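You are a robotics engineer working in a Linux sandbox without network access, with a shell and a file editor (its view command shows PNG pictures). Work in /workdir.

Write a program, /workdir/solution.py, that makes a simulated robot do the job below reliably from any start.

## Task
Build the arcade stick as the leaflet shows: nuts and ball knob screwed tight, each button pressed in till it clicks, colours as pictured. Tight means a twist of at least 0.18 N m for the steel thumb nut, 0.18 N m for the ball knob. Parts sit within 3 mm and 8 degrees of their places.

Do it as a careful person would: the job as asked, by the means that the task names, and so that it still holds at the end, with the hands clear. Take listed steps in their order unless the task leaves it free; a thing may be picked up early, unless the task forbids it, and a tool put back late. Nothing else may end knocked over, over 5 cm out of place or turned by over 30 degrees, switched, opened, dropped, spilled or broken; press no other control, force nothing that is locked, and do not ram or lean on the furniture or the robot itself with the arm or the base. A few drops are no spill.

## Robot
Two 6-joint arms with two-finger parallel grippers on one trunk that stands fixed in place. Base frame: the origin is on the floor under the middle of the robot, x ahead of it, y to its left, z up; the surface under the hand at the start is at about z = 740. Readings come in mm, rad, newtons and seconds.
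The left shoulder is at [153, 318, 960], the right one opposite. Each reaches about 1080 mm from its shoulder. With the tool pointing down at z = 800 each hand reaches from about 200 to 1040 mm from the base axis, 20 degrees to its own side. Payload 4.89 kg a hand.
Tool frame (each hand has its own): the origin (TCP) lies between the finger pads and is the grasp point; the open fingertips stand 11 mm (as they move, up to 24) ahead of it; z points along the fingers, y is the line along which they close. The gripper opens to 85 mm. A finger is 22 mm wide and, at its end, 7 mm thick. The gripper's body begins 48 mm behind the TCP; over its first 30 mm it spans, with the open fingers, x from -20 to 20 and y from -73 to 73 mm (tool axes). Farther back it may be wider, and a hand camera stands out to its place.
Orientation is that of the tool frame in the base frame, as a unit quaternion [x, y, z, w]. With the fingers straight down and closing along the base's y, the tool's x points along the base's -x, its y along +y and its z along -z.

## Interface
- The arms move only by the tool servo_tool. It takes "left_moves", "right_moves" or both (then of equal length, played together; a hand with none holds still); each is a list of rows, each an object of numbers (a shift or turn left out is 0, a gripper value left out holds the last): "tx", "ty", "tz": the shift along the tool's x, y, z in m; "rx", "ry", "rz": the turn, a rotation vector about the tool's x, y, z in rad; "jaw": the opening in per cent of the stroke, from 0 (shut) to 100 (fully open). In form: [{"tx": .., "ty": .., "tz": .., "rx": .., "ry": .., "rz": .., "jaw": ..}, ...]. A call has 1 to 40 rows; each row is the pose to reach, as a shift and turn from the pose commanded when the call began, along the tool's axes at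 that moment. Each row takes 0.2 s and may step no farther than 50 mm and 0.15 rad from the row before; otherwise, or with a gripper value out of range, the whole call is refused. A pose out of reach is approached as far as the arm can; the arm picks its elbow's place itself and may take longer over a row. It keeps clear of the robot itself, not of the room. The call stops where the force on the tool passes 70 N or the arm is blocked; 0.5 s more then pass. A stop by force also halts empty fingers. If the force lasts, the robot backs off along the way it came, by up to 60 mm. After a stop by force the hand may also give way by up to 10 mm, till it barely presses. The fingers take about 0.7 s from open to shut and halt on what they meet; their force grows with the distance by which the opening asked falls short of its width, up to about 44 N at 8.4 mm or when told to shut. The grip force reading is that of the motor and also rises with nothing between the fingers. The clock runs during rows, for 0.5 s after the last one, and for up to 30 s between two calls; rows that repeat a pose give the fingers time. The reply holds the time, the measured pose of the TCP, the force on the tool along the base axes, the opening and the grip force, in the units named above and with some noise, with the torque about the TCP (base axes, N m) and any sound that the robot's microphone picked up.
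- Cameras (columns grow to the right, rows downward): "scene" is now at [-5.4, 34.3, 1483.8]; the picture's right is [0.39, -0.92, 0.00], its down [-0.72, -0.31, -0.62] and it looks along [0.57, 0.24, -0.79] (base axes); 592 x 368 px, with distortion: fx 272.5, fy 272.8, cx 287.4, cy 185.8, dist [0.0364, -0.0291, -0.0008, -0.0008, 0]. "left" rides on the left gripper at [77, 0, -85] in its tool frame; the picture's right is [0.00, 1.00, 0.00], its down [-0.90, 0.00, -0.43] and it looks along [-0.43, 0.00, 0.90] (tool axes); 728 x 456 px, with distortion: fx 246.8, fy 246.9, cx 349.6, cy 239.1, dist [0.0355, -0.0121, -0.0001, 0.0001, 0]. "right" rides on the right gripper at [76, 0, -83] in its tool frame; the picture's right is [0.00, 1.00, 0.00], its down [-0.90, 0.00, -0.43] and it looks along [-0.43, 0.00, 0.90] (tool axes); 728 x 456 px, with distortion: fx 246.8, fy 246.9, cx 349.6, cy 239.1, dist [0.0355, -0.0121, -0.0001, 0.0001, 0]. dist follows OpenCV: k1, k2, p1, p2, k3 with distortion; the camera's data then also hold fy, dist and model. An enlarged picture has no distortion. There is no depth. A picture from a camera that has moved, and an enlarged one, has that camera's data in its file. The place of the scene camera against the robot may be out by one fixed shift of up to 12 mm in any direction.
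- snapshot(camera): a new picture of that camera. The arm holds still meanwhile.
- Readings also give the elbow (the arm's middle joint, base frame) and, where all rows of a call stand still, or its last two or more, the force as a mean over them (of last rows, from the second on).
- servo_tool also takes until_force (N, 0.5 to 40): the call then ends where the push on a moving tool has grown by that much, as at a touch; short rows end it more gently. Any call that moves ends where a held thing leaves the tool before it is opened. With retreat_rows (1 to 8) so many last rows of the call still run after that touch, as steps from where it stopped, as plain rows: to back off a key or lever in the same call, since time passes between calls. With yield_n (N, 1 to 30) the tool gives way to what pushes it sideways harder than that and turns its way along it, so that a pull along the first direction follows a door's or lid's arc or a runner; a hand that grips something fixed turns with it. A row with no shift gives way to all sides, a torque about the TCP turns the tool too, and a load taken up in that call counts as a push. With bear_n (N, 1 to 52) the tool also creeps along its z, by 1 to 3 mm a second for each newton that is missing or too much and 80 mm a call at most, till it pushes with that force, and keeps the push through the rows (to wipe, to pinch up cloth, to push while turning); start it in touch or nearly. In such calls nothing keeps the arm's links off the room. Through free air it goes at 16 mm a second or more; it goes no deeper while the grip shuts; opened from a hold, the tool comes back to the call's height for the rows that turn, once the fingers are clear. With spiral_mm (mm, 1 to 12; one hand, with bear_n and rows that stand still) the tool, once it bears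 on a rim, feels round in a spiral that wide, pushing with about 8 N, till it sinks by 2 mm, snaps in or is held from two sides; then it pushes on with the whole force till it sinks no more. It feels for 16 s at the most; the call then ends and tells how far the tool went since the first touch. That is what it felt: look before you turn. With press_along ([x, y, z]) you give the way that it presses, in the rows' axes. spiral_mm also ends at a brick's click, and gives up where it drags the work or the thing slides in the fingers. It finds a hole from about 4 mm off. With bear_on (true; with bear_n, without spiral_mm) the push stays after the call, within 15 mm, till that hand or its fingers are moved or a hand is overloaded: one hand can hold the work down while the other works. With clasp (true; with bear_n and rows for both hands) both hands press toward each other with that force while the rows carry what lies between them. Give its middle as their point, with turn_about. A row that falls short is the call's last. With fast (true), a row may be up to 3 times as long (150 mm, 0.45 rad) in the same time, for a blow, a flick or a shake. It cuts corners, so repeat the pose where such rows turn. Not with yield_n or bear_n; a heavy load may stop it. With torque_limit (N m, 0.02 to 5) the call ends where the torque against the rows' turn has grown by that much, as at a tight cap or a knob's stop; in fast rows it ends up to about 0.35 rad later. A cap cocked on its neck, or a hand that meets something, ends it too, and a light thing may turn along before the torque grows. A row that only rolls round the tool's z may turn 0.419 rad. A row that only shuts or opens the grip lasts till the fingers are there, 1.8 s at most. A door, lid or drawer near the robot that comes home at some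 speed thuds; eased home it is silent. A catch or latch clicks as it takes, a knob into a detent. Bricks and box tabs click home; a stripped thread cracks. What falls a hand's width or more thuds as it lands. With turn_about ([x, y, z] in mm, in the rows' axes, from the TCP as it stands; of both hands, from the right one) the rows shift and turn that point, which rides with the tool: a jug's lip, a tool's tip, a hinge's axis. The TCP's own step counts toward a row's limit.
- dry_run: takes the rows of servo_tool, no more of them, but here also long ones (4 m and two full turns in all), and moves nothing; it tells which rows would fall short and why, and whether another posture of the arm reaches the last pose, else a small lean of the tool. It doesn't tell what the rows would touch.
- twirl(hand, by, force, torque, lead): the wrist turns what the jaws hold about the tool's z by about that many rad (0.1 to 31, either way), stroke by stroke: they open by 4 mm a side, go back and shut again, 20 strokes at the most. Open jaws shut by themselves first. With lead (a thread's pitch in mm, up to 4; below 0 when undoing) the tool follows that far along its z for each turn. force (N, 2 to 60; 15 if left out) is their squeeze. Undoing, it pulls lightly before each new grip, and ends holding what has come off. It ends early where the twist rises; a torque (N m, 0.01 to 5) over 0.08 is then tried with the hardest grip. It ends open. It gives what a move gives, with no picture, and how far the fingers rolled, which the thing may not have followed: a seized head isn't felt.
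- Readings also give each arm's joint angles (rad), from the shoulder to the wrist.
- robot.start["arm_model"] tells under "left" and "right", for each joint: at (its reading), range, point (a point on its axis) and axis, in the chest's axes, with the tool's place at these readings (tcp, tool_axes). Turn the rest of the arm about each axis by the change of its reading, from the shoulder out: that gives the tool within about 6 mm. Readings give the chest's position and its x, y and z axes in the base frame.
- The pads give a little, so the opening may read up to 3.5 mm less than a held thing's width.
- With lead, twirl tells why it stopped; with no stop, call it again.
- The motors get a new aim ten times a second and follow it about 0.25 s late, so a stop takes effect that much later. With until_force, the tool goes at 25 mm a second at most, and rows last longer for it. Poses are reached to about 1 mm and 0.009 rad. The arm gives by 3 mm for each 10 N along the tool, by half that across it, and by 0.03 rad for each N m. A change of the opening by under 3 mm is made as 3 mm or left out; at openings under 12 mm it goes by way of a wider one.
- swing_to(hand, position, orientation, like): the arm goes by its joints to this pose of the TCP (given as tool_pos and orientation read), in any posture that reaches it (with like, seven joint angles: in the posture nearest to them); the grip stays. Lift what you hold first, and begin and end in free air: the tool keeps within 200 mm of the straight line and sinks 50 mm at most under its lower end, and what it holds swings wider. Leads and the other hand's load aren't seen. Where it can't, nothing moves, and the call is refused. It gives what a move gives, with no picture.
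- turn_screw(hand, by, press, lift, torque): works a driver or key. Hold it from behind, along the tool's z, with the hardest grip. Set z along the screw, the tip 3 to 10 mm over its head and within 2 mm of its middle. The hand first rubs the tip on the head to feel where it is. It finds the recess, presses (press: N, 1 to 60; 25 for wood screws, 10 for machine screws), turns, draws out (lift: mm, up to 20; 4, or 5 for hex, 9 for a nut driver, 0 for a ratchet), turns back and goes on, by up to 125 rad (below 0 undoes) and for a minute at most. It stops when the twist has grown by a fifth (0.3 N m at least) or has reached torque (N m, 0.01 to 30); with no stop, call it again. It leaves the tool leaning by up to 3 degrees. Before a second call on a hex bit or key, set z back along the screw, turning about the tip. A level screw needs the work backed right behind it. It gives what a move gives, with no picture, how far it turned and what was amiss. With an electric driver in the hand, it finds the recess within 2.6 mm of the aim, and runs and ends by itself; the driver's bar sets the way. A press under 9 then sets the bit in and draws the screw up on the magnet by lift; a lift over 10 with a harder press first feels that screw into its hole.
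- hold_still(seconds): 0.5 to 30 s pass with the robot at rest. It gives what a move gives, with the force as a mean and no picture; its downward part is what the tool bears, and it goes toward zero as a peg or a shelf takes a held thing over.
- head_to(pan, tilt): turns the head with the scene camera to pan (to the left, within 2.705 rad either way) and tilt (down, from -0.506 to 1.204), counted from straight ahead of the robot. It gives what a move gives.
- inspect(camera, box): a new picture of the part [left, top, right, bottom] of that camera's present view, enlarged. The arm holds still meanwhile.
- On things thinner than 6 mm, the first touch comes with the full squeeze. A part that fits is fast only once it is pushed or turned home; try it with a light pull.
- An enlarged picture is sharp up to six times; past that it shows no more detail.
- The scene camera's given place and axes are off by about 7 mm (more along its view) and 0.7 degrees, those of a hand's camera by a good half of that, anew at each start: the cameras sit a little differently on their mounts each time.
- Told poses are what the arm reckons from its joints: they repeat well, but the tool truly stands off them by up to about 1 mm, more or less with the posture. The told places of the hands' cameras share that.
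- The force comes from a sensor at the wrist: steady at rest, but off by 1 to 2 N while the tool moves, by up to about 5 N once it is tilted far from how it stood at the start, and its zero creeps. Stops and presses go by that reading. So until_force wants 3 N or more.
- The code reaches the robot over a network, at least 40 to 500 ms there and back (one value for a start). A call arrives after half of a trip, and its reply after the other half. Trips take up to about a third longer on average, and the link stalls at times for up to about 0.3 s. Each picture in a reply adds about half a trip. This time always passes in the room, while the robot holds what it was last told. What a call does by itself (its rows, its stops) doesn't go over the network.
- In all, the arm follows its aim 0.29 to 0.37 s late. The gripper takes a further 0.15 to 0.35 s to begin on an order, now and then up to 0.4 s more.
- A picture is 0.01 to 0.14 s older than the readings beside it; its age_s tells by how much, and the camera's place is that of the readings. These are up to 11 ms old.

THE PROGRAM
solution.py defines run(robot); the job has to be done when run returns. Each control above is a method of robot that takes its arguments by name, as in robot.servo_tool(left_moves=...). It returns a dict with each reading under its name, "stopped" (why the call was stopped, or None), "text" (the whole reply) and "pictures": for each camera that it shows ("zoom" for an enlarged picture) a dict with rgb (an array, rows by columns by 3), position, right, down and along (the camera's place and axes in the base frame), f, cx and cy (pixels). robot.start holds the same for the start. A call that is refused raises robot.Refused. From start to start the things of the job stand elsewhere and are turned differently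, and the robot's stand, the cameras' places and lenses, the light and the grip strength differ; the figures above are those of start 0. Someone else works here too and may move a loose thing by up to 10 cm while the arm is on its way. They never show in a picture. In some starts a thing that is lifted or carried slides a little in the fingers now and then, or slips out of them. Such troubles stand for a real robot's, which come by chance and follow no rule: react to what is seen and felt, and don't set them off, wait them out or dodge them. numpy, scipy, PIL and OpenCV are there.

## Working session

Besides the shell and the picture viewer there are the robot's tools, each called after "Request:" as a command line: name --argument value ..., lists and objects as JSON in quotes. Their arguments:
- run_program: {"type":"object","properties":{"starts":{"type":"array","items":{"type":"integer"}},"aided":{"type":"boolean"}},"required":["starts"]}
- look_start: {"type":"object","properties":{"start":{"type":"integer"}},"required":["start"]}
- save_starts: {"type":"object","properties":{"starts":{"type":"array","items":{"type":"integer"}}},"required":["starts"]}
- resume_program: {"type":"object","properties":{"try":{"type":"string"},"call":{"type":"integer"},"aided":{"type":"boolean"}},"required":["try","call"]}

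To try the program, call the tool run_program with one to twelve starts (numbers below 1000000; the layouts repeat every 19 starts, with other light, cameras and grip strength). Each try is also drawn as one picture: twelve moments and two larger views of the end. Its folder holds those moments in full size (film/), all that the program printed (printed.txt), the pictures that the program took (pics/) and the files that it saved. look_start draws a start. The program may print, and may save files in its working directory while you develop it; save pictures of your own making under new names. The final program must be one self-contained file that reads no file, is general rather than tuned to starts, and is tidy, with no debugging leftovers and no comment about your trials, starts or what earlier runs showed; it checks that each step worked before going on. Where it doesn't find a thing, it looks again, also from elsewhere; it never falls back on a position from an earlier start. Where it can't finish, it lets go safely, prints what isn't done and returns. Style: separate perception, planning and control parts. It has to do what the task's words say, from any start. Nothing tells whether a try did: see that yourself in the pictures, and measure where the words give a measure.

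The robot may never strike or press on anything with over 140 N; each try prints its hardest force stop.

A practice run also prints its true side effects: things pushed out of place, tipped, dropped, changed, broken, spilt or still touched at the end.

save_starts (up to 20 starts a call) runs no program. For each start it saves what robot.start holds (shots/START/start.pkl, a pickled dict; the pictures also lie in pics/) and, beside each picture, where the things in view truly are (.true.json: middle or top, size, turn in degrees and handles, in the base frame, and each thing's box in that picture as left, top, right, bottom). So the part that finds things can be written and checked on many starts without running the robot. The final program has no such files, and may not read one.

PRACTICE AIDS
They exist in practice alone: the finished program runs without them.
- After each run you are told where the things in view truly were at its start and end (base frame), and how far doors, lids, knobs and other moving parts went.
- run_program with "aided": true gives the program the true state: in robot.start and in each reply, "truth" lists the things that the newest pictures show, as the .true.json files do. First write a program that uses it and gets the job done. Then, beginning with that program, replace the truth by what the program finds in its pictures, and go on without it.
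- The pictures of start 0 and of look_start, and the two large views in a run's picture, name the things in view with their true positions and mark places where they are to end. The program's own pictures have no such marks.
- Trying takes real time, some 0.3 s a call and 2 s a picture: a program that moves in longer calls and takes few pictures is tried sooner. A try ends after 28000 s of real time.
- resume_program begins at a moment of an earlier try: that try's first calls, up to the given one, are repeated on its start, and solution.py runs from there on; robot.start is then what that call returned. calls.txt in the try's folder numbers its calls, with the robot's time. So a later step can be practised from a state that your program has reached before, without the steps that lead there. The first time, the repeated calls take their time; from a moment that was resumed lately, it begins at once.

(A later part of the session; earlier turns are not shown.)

```bash
cd /workdir && cat build.sh && wc -l src/* && ls runs | tail -15
```

```text
#!/bin/bash
# ./build.sh [dev files...]  -> solution.py
cd /workdir; cat src/*.py > solution.py; for f in "$@"; do cat devsrc/$f.py >> solution.py; done; python3 -m py_compile solution.py && wc -l solution.py
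   129 src/00_head.py
   272 src/10_shapes.py
   170 src/20_fit.py
   107 src/24_layout.py
   411 src/26_parts.py
   417 src/30_plan.py
   113 src/40_arm.py
   508 src/50_job.py
  2127 total
014_start36
014_start4
014_start5
015_start38
015_start39
015_start40
015_start41
015_start42
015_start43
015_start45
015_start47
015_start48
015_start49
015_start51
015_start53
```

```bash
cd /workdir && cat src/50_job*
```

```text
# ======================================================================================================================
# Control: getting about, taking parts and putting them down
# ======================================================================================================================

class Hand:
    """The working arm in the room, and the part that it holds."""

    OPEN = 60.0

    def __init__(self, arm, planner):
        self.arm, self.planner, self.room = arm, planner, planner.room
        self.load = self.hold = None

    def carried(self):
        return Thing(self.load.kind, self.arm.tool @ self.load.frame)

    def has_lost_load(self):
        return self.load is not None and self.arm.opening < self.hold.width - SQUEEZE + 1.3

    def check_load(self):
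        if self.has_lost_load():
            raise Trouble("it has left the fingers")

    def travel(self, goal, opening=None, tolerance=3.0):
        """Goes to a pose in free air, around what is in the way."""
        try:
            self.arm.follow(self.planner.route(self.arm.tool, goal, max(opening or 0, self.arm.opening), self.load), opening)
            if not self.arm.is_at(goal, tolerance):
                self.arm.move(goal, tolerance)
        except Trouble:
            self.check_load()
            self.planner.misses.append(goal)
            raise
        self.check_load()

    def take(self, thing, grip):
        """Goes down from the approach pose, grips the part and lifts it over the other parts."""
        arm, room = self.arm, self.room
        self.travel(along(grip.tool, -APPROACH), grip.opening, 1.0)
        try:
            if arm.feel(grip.tool, 5) > 3:
                raise Trouble("the fingers met something on their way to it")
            if not arm.closes_on(grip.hold.width, 0 if grip.hold.endwise else thing.kind.holds[0].width):
                raise Trouble("the fingers did not close on it as they should")
            load = gripped(thing, arm.tool, grip.hold)
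            if room.on_panel(thing.middle) and arm.feel(shifted(arm.tool, 24 * room.case[:3, 2]), 15) > 3:
                raise Trouble("it does not come off the panel")
        except Trouble:
            self.planner.misses.append(grip.tool)
            arm.set_opening(grip.opening)
            raise
        self.load, self.hold = load, grip.hold
        room.loose.remove(thing)
        arm.move(shifted(arm.tool, UP * max(BOARD_Z + CASE.height + 2 - self.carried().hull[:, 2].min(), 25)), 5)
        self.check_load()

    def release(self, spare):
        """Opens the fingers, and gives the part as it was let go."""
        thing, self.load = self.carried(), None
        self.arm.set_opening(self.hold.width + spare)
        return thing

    def back_off(self, distance=APPROACH):
        self.arm.move(along(self.arm.tool, -distance), 5)

    def put_down(self, tilt):
        """Lays the held part on a free spot of the table: at that tilt if it can, or else as it is held."""
        for tilt, least in ((tilt, Room.GROUND_GIVE), (tilt, -2), (self.carried().tilt / DEG, -4)):
            tools = list(islice(self.planner.put_poses(self.arm.tool, self.load, self.hold, tilt, least=least), 16 if tilt > 30 else 1))
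            if tools:
                break
        else:
            raise Trouble("there is no room to put it down")
        tool = next((tool for tool in tools if self.planner.is_handy(tool, self.load)), tools[0])
        self.travel(shifted(tool, 45 * UP))
        if self.arm.feel(shifted(tool, 5 * UP), 4) < 2:
            self.arm.feel(shifted(tool, -4 * UP), 3, step=1.0)
        self.check_load()
        self.room.loose.append(self.release(14))
        self.back_off()

    def free_up(self):
        """Gets the hand clear and empty, whatever it was doing. If it has lost its part, tells where."""
        lost_at = None
        for _ in range(4):
            if self.has_lost_load():
                lost_at = self.release(RELEASE).middle
            with suppress(Trouble):
                if self.planner.clearance([self.arm.tool], self.arm.opening, self.load, margin=-1)[0] < 15:
                    way_out = -self.arm.tool[:3, 2] if self.load is None else UP
                    self.arm.feel(shifted(self.arm.tool, APPROACH * way_out), 20)
                if self.load is not None:
                    self.put_down(0)
                return lost_at
        raise Lost("the hand cannot be freed")


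# ======================================================================================================================
# The job: finding out how things stand
# ======================================================================================================================

class Scout:
    """Takes the hand's camera about and keeps the knowledge of the room up to date."""

    NEAR_BOARD, WHOLE_MAT = ((-200, -500), (200, 480)), ((-380, -570), (350, 560))
    MOST_SECONDS, MOST_BUMPS = 3300, 3

    def __init__(self, hand):
        self.hand, self.arm, self.planner, self.room = hand, hand.arm, hand.planner, hand.room
        self.failures = []

    def screened(self, view):
        view.screens = [self.room.screen()]
        return view

    def look(self, target, distance, sight=UP, yaw=None):
        if self.arm.clock > self.MOST_SECONDS or self.arm.bumps >= self.MOST_BUMPS:
            raise Lost("too much has gone wrong to go on")
        self.hand.travel(self.planner.viewpoint(self.arm.tool, target, distance, sight, yaw), None if self.hand.load else Hand.OPEN, 10)
        return self.screened(self.arm.wide_view())

    def get_acquainted(self, first_view):
        """Measures the camera's place on the hand, the case, the board and the leaflet, and maps the parts."""
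        arm, room, views, mounts = self.arm, self.room, [], []
        for yaw, tilt, distance in ((-110, 25, 220), (-60, 0, 280), (-20, 35, 200), (30, 0, 190), (70, 30, 240), (130, 10, 220)):
            with suppress(Trouble):
                views.append(self.look(room.case[:3, 3], distance, heading(yaw * DEG + np.pi, tilt * DEG), yaw * DEG))
                views[-1].screens = []
                mounts.append(inverse(arm.tool) @ views[-1].told)
        arm.fix, room.case = calibrate(views, room.case)
        arm.mount = pose(np.mean(mounts, 0)[:3, 3], Rotation.from_matrix(np.array(mounts)[:, :3, :3]).mean().as_matrix())
        for view in [first_view] + views:
            self.screened(view).camera = view.told @ arm.fix
        room.board = refine_board([first_view] + views, room.board)
        room.leaflet = room.board @ pose(Room.LEAFLET_FOOT)
        leaflet = find_leaflet([first_view, self.look(apply(room.board, [200, 0, 120]), 330, heading(np.pi, 0.9), 0)], room.leaflet)
        if leaflet is not None:
            room.leaflet, room.leaflet_doubt = leaflet, np.array([2.0, 2.0])
        self.survey(*self.NEAR_BOARD)

    def survey(self, low, high, sight=UP):
        """Maps the parts on a stretch of the table, given from the middle of the board."""
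        room = self.room
        x, y = np.meshgrid(np.arange(low[0], high[0] + 1, 20), np.arange(low[1], high[1] + 1, 20))
        cells = apply(room.board, np.stack([x.ravel(), y.ravel(), 0 * x.ravel()], 1))
        cells[:, 2] = room.ground(cells) + 12
        cells = cells[(CASE.distance(apply(inverse(room.case), cells)) > 12) & (room.leaflet_distance(cells) > 8)]
        while len(cells):
            patch = cells[(abs(cells - cells[0]) < (210, 290, 50)).all(1)]
            target = patch[np.argmin(norm(patch - patch.mean(0)))]
            done = norm(cells - target) < 50
            with suppress(Trouble):
                view = self.look(target, 310, sight, yaw=0)
                room.loose = Finder(view, room).revised(room.loose)
                done |= (unit(view.eye - cells)[:, 2] > 0.7) & view.shows(cells, 40)
            cells = cells[~done]

    def survey_around(self, point):
        middle = self.room.on_board(point)[:2]
        self.survey(np.maximum(middle - 160, self.WHOLE_MAT[0]), np.minimum(middle + 160, self.WHOLE_MAT[1]))

    def survey_panel(self, kind, sight=UP):
        """Maps the parts of this kind that lie on the panel."""
        for x in (-70, 70):
            with suppress(Trouble):
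                view = self.look_at_panel((x, 0, 0), sight)
                self.room.loose = PanelFinder(view, self.room, kind).revised(self.room.loose)

    def finder(self, view, thing):
        return PanelFinder(view, self.room, thing.kind) if self.room.on_panel(thing.middle) else Finder(view, self.room)

    def examine(self, rough, sight):
        """Has a close look at a thing and what lies around it. Gives the picture's finder and the new sightings."""
        if rough.kind is BALL and rough.tilt > 30 * DEG:
            sight = unit(0.9 * sight - rough.frame[:3, 2])
        finder = self.finder(self.look(rough.middle, 270 if rough.kind is LEVER else 220, sight), rough)
        known, rough.trust = self.room.loose, 0.0
        self.room.loose = finder.revised(known, near=rough.middle, within=120)
        return finder, [thing for thing in self.room.loose if thing not in known]

    def find_hole(self, ball, first_view):
        """Looks at a ball from all round, since a hole that faces sideways does not show from above."""
        for yaw in (60, 180, 300):
            if ball.tilt < DEG:
                with suppress(Trouble):
                    view = self.look(ball.middle, 190, heading(yaw * DEG, 50 * DEG))
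                    frame = fit(BALL.shape, ball.frame, [first_view, view], (4, 2, 1), (3, 3, 3), (1e-3, 1e-3, 1e-3))
                    if support_of(BALL.shape, frame, [view], 0.7) > 0.4:
                        ball.frame = with_hole(frame, [view])

    def is_doubtful(self, thing):
        needed = sum(place.kind is thing.kind for place in LEAFLET) - sum(place.kind is thing.kind for place in self.room.fitted)
        return thing.kind is not STAND and (thing.trust < 0.5 or sum(other.kind is thing.kind for other in self.room.loose) > needed)

    def failures_at(self, thing):
        return sum(norm(thing.middle - point) < 30 for point in self.failures)

    def awkwardness(self, thing, kind):
        """The order to look at things in: the handiest of this kind first, and then those most likely to have been mistaken."""
        effort = 2 * self.failures_at(thing) + norm(thing.middle - self.arm.tool[:3, 3]) / 1000
        if thing.kind is not kind:
            return effort + 10 + 3 * thing.trust
        return effort - 5 * self.room.on_panel(thing.middle) + (thing.tilt > 10 * DEG) - thing.trust

    def locate(self, kind):
        """Finds a part of this kind, looking ever wider and from other sides. Gives it with the finder of its close picture."""
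        def slant(turns):
            return heading(np.pi + 2.3 * turns, min(20 + 2 * turns, 30) * DEG * (turns > 0))

        for round_, area in enumerate((None, None) + (self.NEAR_BOARD, self.WHOLE_MAT) * 3):
            examined = []
            if area is not None:
                self.survey_panel(kind, slant(round_))
                self.survey(*area, slant((round_ != 3) * round_))
            for _ in range(6):
                candidates = [thing for thing in self.room.loose if (thing.kind is kind or self.is_doubtful(thing))
                              and all(norm(thing.middle - point) > 15 for point in examined)]
                if not candidates:
                    break
                rough = min(candidates, key=lambda thing: self.awkwardness(thing, kind))
                examined.append(rough.middle)
                with suppress(Trouble):
                    finder, sightings = self.examine(rough, slant(round_ + self.failures_at(rough)))
                    for thing in sightings:
                        if thing.kind is kind and norm(thing.middle - rough.middle) < 30:
                            if kind is BALL:
                                self.find_hole(thing, finder.view)
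                            return thing, finder
        raise Lost(f"no {kind.name} was found")

    def second_look(self, thing, finder):
        """Checks a part from where the hand is now, and puts the result in the map.

        A part that has been found on the same spot time and again needs no more proof than that something shows there.
        """
        room = self.room
        second = self.finder(self.screened(self.arm.close_view(thing.middle, 85 if thing.kind is LEVER else 60)), thing)
        seen = confirm(thing, [finder, second])
        if seen is None and (self.failures_at(thing) < 3 or second.shows_nothing_at(thing)):
            raise Trouble("it is not as it was seen")
        seen = seen or thing
        seen.frame = shifted(seen.frame, UP * np.clip(-room.ground_distance(seen.hull).min(), 0, 2))
        room.loose[room.loose.index(thing)] = seen
        if seen.kind is not thing.kind:
            raise Trouble(f"what looked like it is a {seen.kind.name}")
        return seen

    def masked(self, view, but=None):
        """The picture without what the held part and the fitted parts cover."""
        view, load = copy.copy(view), self.hand.load
        solids = [(place.kind.shape, self.room.case @ place.frame) for place in self.room.fitted if place.kind is not but]
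        for shape, frame in solids + ([(load.kind.shape, view.tool @ load.frame)] if load else []):
            view.blind = view.blind | view.covered_by(shape, frame, 1.5)
        return view

    def track_case(self, view):
        """Brings the case's pose up to date, and tells whether the picture shows it where it was."""
        views = [self.masked(view)]
        views[0].screens = []
        case = fit(CASE, self.room.case, views, (4, 2.5, 1.5, 1, 0.7), (2, 2, 1), (0.005, 0.005, 0.01), self.room.case[:3, :3])
        if support_of(CASE, case, views) < 0.45:
            return False
        self.room.case = case
        return True

    def find_case_again(self):
        for distance, yaw in ((400, 0), (420, 90), (420, -90)):
            with suppress(Trouble):
                self.look(self.room.case[:3, 3], distance, yaw=yaw * DEG)
                view = self.arm.whole_view()
                self.room.case = next(case for case in (find_case(view), self.room.case) if case is not None)
                if self.track_case(view):
                    return
        raise Lost("the case is not to be found")

    def look_at_panel(self, point, sight=UP):
        """A picture of the panel around a point given in its frame."""
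        for _ in range(2):
            view = self.look(apply(self.room.case, point), 220, sight)
            if self.track_case(view):
                return self.screened(view)
            self.find_case_again()
        raise Trouble("the panel was not seen")

    def lever_spot(self, view):
        """Where a picture shows the fitted lever on the panel, or None."""
        case, views = self.room.case, [self.masked(view, LEVER)]
        frame = fit(LEVER.shape, case @ LEAFLET[0].frame, views, (2, 1.2, 0.7, 0.5), (0.6, 0.6, 0.1), (0.002, 0.002, 0.02), case[:3, :3])
        return (inverse(case) @ frame)[:2, 3] if support_of(LEVER.shape, frame, views) > 0.3 else None

    def sees_in_place(self, place):
        """Whether a part sits in its place, fast or not, as seen from where the hand is or else from two other sides."""
        middle = apply(self.room.case @ place.frame, place.kind.shape.middle)
        if norm(middle - self.arm.tool[:3, 3]) < 90 and sits(place, self.room.case, self.screened(self.arm.close_view(middle, 75))):
            return True
        for yaw in (120, 240):
            with suppress(Trouble):
                view = self.look_at_panel(place.frame[:3, 3], heading(yaw * DEG, 25 * DEG))
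                if sits(place, self.room.case, view):
                    return True
        return False


# ======================================================================================================================
# The job: building the stick
# ======================================================================================================================

class Builder:
    """Fits the parts one by one."""

    HOVER, TORQUE, TRIES = 35.0, 0.3, 10

    def __init__(self, scout):
        self.scout, self.hand, self.arm, self.planner, self.room = scout, scout.hand, scout.arm, scout.planner, scout.room

    def add(self, place):
        """Fetches a part, sets it in its place and makes it fast. When a step goes wrong, it takes stock and goes on from there."""
        clicks, aimed = self.arm.clicks, None
        for _ in range(self.TRIES):
            try:
                if aimed is None:
                    self.fetch(place)
                    aimed = self.set_in(place)
                else:
                    self.hand.travel(along(self.planner.around(self.arm.tool, aimed), -APPROACH))
                if place.kind in BUTTONS:
                    self.press_home(aimed, clicks)
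                elif place.kind in THREADED:
                    self.screw_tight(aimed)
                elif not self.scout.sees_in_place(aimed):
                    raise Trouble("it is not in its place")
                self.room.fitted.append(place)
                return
            except Trouble as trouble:
                print(f"{place.kind.name}: {trouble}")
                aimed = self.take_stock(place, aimed)
        raise Lost(f"the {place.kind.name} could not be fitted")

    def take_stock(self, place, aimed):
        """Frees the hand and looks for a part that it has let go of. Gives the place if the part sits there, or else None."""
        room, scout = self.room, self.scout
        lost_at = self.hand.free_up()
        if lost_at is None and aimed is None:
            return None
        lost_at = apply(room.case, place.frame[:3, 3]) if lost_at is None else lost_at
        if CASE.distance(apply(inverse(room.case), lost_at)) < 120:
            if scout.sees_in_place(aimed or place):
                return aimed or place
            scout.survey_panel(place.kind)
        scout.survey_around(lost_at)
        return None

    def fetch(self, place):
        """Ends with a part in the fingers that can go in that place. One that lies badly is set upright first."""
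        for _ in range(5):
            thing, finder = self.scout.locate(place.kind)
            self.scout.failures.append(thing.middle)
            grip = self.planner.pick(self.arm.tool, thing, place)
            self.hand.travel(along(grip.tool, -APPROACH), grip.opening)
            thing = self.scout.second_look(thing, finder)
            grip = self.planner.pick(self.arm.tool, thing, place)
            self.hand.take(thing, grip)
            self.scout.failures.pop()
            if thing.kind is WASHER and abs(thing.frame[2, 3] - BOARD_Z - STAND_TOP) < 5:
                self.room.loose.append(Thing(STAND, shifted(thing.frame, -STAND_TOP * UP), trust=1.0))
            if grip.put_tilt is None:
                return
            self.hand.put_down(grip.put_tilt)
        raise Trouble("it does not stay upright")

    def foot(self, tool):
        """Where the held part's foot is, in the panel's frame, with the tool in that pose."""
        return (inverse(self.room.case) @ tool @ self.hand.load.frame)[:3, 3]

    def seat(self, place, height=None, keep_yaw=True):
        """The tool pose that has the held part over its place: with its foot at that height, or else as deep as it can go."""
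        tool = self.planner.seat(self.arm.tool, self.hand.load, self.hand.hold, place, keep_yaw)
        if tool is None:
            raise Trouble("it cannot be set in as it is held")
        return tool if height is None else shifted(tool, self.room.case[:3, 2] * (height - self.foot(tool)[2]))

    def aim(self, place):
        """Hovers over the place and measures both it and the held part from there. Gives the place as it truly is."""
        hand, scout = self.hand, self.scout
        for _ in range(3):
            hand.travel(self.seat(place, place.entry + self.HOVER, False))
            hand.load = fit_in_fingers(hand.load, self.arm.close_view(hand.carried().middle, 1.3 * place.kind.shape.radius + 15))
            view = self.arm.wide_view()
            if scout.track_case(view):
                spot = scout.lever_spot(view) if place.kind in (SLEEVE, WASHER, BALL) else None
                return place if spot is None else replace(place, x=spot[0], y=spot[1])
            scout.find_case_again()
        raise Trouble("its place was not seen")

    def set_in(self, place):
        """Lowers the held part into its place and lets go. Gives the place as it truly is."""
        arm, hand = self.arm, self.hand
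        lowest = place.z + (2 if place.kind in THREADED else -4)
        for _ in range(2):
            aimed = self.aim(place)
            goal, normal = self.seat(aimed), self.room.case[:3, 2]
            arm.move(shifted(goal, normal * (place.entry + 4 - self.foot(goal)[2])), 0.3)
            arm.feel(goal, 10, step=1.5)
            hand.check_load()
            if self.foot(arm.tool)[2] > place.caught:
                arm.bear(10, -normal, spiral_mm=4)
                hand.check_load()
            x, y, height = self.foot(arm.tool)
            if lowest < height < place.caught and np.hypot(x - aimed.x, y - aimed.y) < 5.5:
                hand.release(RELEASE)
                hand.back_off(35)
                return aimed
            arm.feel(shifted(arm.tool, normal * (place.entry + 20 - height)), 20)
            hand.check_load()
        raise Trouble("it did not go into its place")

    def in_line(self, place, height):
        """The tool pose on the axis of a place, turned as the tool is now, with the TCP at that height over the panel."""
        rotation = turn(swing(self.arm.tool[:3, 2], -self.room.case[:3, 2])) @ self.arm.tool[:3, :3]
        return pose(apply(self.room.case, (place.x, place.y, height)), rotation)

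    def touch(self, place, expected):
        """Feels with the shut fingertips for the top of a part that stands about so far over its seat. Tells how far it truly does."""
        arm, top = self.arm, place.z + place.kind.shape.height + fingertip(0)
        arm.move(self.in_line(place, top + expected + 14))
        arm.set_opening(0)
        if arm.feel(self.in_line(place, top + expected + 4), 4, step=3) < 1.5:
            arm.feel(self.in_line(place, top - 4), 4, step=1)
        height = apply(inverse(self.room.case), arm.tool[:3, 3])[2] - top
        if height < -2.5:
            raise Trouble("it is not in its place")
        return height

    def press_home(self, place, clicks):
        """Presses a button in till one more click than so many has been heard."""
        self.touch(place, 2)
        for force in (25, 35, 44, 52):
            if self.arm.clicks == clicks:
                self.arm.bear(force, -self.room.case[:3, 2])
        self.arm.ease_off()
        self.hand.back_off(20)
        if self.arm.clicks == clicks:
            raise Trouble("it did not click")

    def screw_tight(self, place):
        """Turns a nut or the ball down its thread till it sits on its seat and takes the torque."""
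        arm, hold = self.arm, place.kind.holds[0]
        left = self.touch(place, 7)
        for _ in range(6):
            if arm.opening < hold.width:
                self.hand.back_off(8)
                arm.set_opening(hold.width + 12)
            arm.move(self.in_line(place, place.z + left + hold.height - hold.depth + 1 + fingertip(hold.width)), 0.4)
            gone, tight = arm.twirl(31, self.TORQUE)
            if tight:
                there = arm.closes_on(hold.width)
                arm.set_opening(hold.width + 12)
                if not there:
                    raise Trouble("it is not on its thread")
            left = self.touch(place, 1) if tight else max(left - gone, 0.5)
            if tight and left < 2.5:
                self.hand.back_off(35)
                return
        raise Trouble("it does not get tight")


def get_ready(robot):
    """Takes the right arm out of the way and lets the left one get to know the room. Gives its scout."""
    shoulders = {side: np.array(robot.start["arm_model"][side]["point"][0]) + robot.start["chest position"] for side in ("left", "right")}
    idle, arm = Arm(robot, "right"), Arm(robot, "left")
    idle.move(pose(shoulders["right"] + [340, -90, 150], idle.tool[:3, :3]), 10)
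    kinematics = Kinematics(robot.start["arm_model"]["left"], np.array(robot.start["chest position"]))
    for x, y in ((390, 80), (300, 80), (480, 80), (390, 200), (390, -40)):
        try:
            arm.move(shifted(arm.tool, UP * max(shoulders["left"][2] + 100 - arm.tool[2, 3], 0)), 10)
            arm.move(pose(shoulders["left"] + [x, y, 260], tool_axes(0)), 10, STROKE)
            view = arm.whole_view()
            case = find_case(view)
            board = None if case is None else find_board(view, case)
            if board is not None:
                scout = Scout(Hand(arm, Planner(kinematics, Room(board, case))))
                scout.get_acquainted(view)
                return scout
        except Trouble as trouble:
            print(f"getting ready: {trouble}")
    raise Lost("the case and the board were not found")


def leave(hand):
    """Ends with the hand empty and well clear of the work."""
    with suppress(Trouble, Lost):
        hand.free_up()
        hand.travel(shifted(hand.arm.tool, UP * max(hand.room.case[2, 3] + 170 - hand.arm.tool[2, 3], 0)), Hand.OPEN, 10)


def run(robot):
    scout, todo = None, list(LEAFLET)
    try:
        scout = get_ready(robot)
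        builder = Builder(scout)
        while todo:
            builder.add(todo[0])
            todo.pop(0)
    except (Trouble, Lost) as reason:
        print(f"Stopped, since {reason}.")
    if scout is not None:
        leave(scout.hand)
    print("Not fitted: " + ", ".join(place.kind.name for place in todo) if todo else "The arcade stick is built.")
```

```bash
cd /workdir && cat src/00_head.py src/40_arm.py
```

```text
"""Builds the arcade stick that the leaflet shows.

Lengths are in mm, angles in rad, poses are 4x4 matrices in the robot's base frame.
The file has five parts: geometry helpers, the product, perception, planning and control, and the job itself.
"""
import copy
from contextlib import suppress
from dataclasses import dataclass, replace
from functools import lru_cache
from itertools import islice

import cv2
import numpy as np
from scipy.optimize import least_squares
from scipy.spatial import cKDTree
from scipy.spatial.transform import Rotation

# ======================================================================================================================
# Geometry helpers
# ======================================================================================================================

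EX, EY, UP = np.eye(3)
DEG = np.pi / 180


class Trouble(Exception):
    """A step did not go as planned, and may be tried again."""


class Lost(Exception):
    """A step cannot be done."""


def unit(v):
    v = np.asarray(v, float)
    return v / np.maximum(np.linalg.norm(v, axis=-1, keepdims=True), 1e-12)


def norm(v):
    return np.sqrt(np.einsum("...i,...i", v, v))


def angle(a, b):
    return float(np.arccos(np.clip(unit(a) @ unit(b), -1, 1)))


def turn(rotvec):
    return Rotation.from_rotvec(np.array(rotvec, float)).as_matrix()


def rotvec_of(matrix):
    return Rotation.from_matrix(matrix[:3, :3]).as_rotvec()


def pose(position=(0, 0, 0), rotation=np.eye(3)):
    result = np.eye(4)
    result[:3, :3], result[:3, 3] = rotation, position
    return result


def inverse(frame):
    return pose(-frame[:3, 3] @ frame[:3, :3], frame[:3, :3].T)


def apply(frame, points):
    return np.asarray(points, float) @ frame[:3, :3].T + frame[:3, 3]


def shifted(frame, shift):
    """The pose moved by a shift given in the base frame."""
    return pose(frame[:3, 3] + shift, frame[:3, :3])


def along(frame, distance):
    """The pose moved along its own z axis."""
    return shifted(frame, frame[:3, 2] * distance)


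def turned_about(frame, rotvec, point):
    rotation = turn(rotvec)
    return pose(point + rotation @ (frame[:3, 3] - point), rotation @ frame[:3, :3])


def swing(a, b):
    """Rotation vector of the shortest turn from direction a to direction b."""
    axis = np.cross(a, b)
    if norm(axis) < 1e-9:
        axis = np.cross(a, EX if abs(a[0]) < 0.9 else EY)
    return unit(axis) * angle(a, b)


def heading(yaw, tilt=np.pi / 2):
    """The direction that leans by tilt from the vertical towards yaw."""
    return np.array([np.sin(tilt) * np.cos(yaw), np.sin(tilt) * np.sin(yaw), np.cos(tilt)])


def yaw_of(frame):
    return float(np.arctan2(frame[1, 0], frame[0, 0]))


def level(position, yaw=0.0):
    return pose(position, turn(UP * yaw))


def wrapped(radians):
    return (radians + np.pi) % (2 * np.pi) - np.pi


def box_surface(low, high, spacing):
    """Points spread over the faces of an axis-parallel box."""
    ticks = [np.linspace(a, b, int(np.ceil((b - a) / spacing)) + 1) for a, b in zip(low, high)]
    grid = np.stack(np.meshgrid(*ticks), -1).reshape(-1, 3)
    return grid[(np.isclose(grid, low) | np.isclose(grid, high)).any(1)]


def box_distance(points, low, high):
    gap = np.maximum(np.asarray(low) - points, points - np.asarray(high))
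    return norm(np.maximum(gap, 0)) + np.minimum(gap.max(-1), 0)


def behind_box(points, eye, low, high):
    """Which points are hidden from the eye by an axis-parallel box."""
    ray = eye - points
    ray[np.abs(ray) < 1e-9] = 1e-9
    a, b = (np.asarray(low) - points) / ray, (np.asarray(high) - points) / ray
    enter, leave = np.minimum(a, b).max(1), np.maximum(a, b).min(1)
    return (enter < leave) & (leave > 0) & (enter < 1)


# ======================================================================================================================
# Control: moving one arm and taking pictures with its camera
# ======================================================================================================================

STROKE, SQUEEZE, PITCH = 85.0, 5.0, 1.0


class Arm:
    """One arm, with its latest readings."""

    def __init__(self, robot, side):
        self.robot, self.side, self.clicks, self.bumps = robot, side, 0, 0
        self.note(robot.start)
        picture = robot.start["pictures"][side]
        self.mount, self.fix = inverse(self.tool) @ told_camera(picture), np.eye(4)
        self.focal, self.centre = float(picture["f"]), np.array([picture["cx"], picture["cy"]], float)
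        self.picture_size = np.array(picture["rgb"].shape[1::-1])

    def call(self, control, **arguments):
        try:
            return getattr(self.robot, control)(**arguments)
        except self.robot.Refused as refusal:
            raise Trouble(f"the robot refused: {refusal}") from refusal

    def note(self, reply):
        position, orientation, opening = (reply[f"{self.side}_{name}"] for name in ("tool_pos", "orientation", "grip_width"))
        self.tool, self.opening = pose(position, Rotation.from_quat(orientation).as_matrix()), float(opening)
        self.clock, self.stopped = float(reply["clock"]), reply["stopped"] or ""
        self.clicks += any(line.startswith("heard") and "snap" in line for line in reply["text"].splitlines())
        self.bumps += "passed its limit" in self.stopped or "was blocked" in self.stopped

    def servo(self, rows, **options):
        self.note(self.call("servo_tool", **{f"{self.side}_moves": rows}, **options))

    def row(self, goal):
        step = inverse(self.tool) @ goal
        return dict(zip(("tx", "ty", "tz", "rx", "ry", "rz"), map(float, [*step[:3, 3] / 1000, *rotvec_of(step)])))

    def follow(self, poses, opening=None):
        """Moves the tool through closely spaced poses in free air."""
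        while poses:
            count = next((i for i, goal in enumerate(poses) if i == 40 or norm(rotvec_of(inverse(self.tool) @ goal)) > 2), len(poses))
            rows = [self.row(goal) for goal in poses[:count]]
            if opening is not None:
                rows[0]["jaw"] = 100 * opening / STROKE
            self.servo(rows)
            if self.stopped or not self.is_at(poses[count - 1], 12):
                raise Trouble(self.stopped or "the hand did not get where it was sent")
            poses = poses[count:] and leg(self.tool, poses[count]) + poses[count + 1:]

    def is_at(self, goal, tolerance):
        step = inverse(self.tool) @ goal
        return norm(step[:3, 3]) < tolerance and norm(rotvec_of(step)) < 0.006 + tolerance / 200

    def move(self, goal, tolerance=3.0, opening=None):
        """A straight move through free air, repeated for what is left till the tool is there."""
        for _ in range(3):
            self.follow(leg(self.tool, goal), opening)
            if self.is_at(goal, tolerance):
                return
        if not self.is_at(goal, max(tolerance, 2.0)):
            raise Trouble("the hand did not get where it was sent")

    def feel(self, goal, force, step=4.0):
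        """A short, slow and straight move that ends at a touch. Tells how far from the goal it ended."""
        distance = norm(goal[:3, 3] - self.tool[:3, 3])
        self.servo([self.row(stop) for stop in leg(self.tool, goal, step=max(step, distance / 39))], until_force=force)
        return float(norm(goal[:3, 3] - self.tool[:3, 3]))

    def set_opening(self, opening):
        self.servo([{"jaw": 100 * float(np.clip(opening, 0, STROKE)) / STROKE}])

    def closes_on(self, width, widest=0.0):
        """Shuts the fingers on something, and tells whether it has that width, or else one up to the widest."""
        self.set_opening(width - SQUEEZE)
        return width - SQUEEZE / 2 < self.opening < max(width, widest) + SQUEEZE / 2

    def bear(self, force, direction, **options):
        """Pushes with a steady force for a moment."""
        self.servo([{"tz": 0.0}] * 10, bear_n=force, press_along=list(map(float, direction @ self.tool[:3, :3])), **options)

    def ease_off(self):
        """Takes back a hard push, under which the arm has sprung away from the pose it was told."""
        self.servo([{"tz": -0.015}, {"tz": -0.03}])

    def twirl(self, radians, torque):
        """Screws the part between the fingers down its thread. Tells how far it should have gone, and whether the twist reached that torque."""
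        reply = self.call("twirl", hand=self.side, by=radians, torque=torque, lead=PITCH)
        self.note(reply)
        if "hold nothing" in self.stopped:
            raise Trouble("the fingers found nothing to turn")
        return PITCH * abs(float(reply["fingers rolled"])) / (2 * np.pi), "rose to the torque" in self.stopped

    def picture(self, centre, half_height):
        """An undistorted picture of that part of the camera's view."""
        half = np.minimum(max(half_height, self.picture_size[1] / 12) * self.picture_size / self.picture_size[1], self.picture_size / 2)
        centre = np.clip(centre, half, self.picture_size - half)
        box = [int(round(edge)) for edge in (*(centre - half), *(centre + half))]
        return View(self.call("inspect", camera=self.side, box=box)["pictures"]["zoom"], self.mount, self.fix, self.opening)

    def whole_view(self):
        return self.picture(self.picture_size / 2, self.picture_size[1] / 2)

    def wide_view(self):
        """All that the camera sees above the fingers."""
        half_height = (self.centre[1] + 20) / 2
        return self.picture(np.array([self.centre[0], half_height]), half_height)

    def close_view(self, point, radius):
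        local = apply(inverse(self.tool @ self.mount @ self.fix), point)
        return self.picture(self.centre + self.focal * local[:2] / local[2], self.focal * radius / local[2])
```

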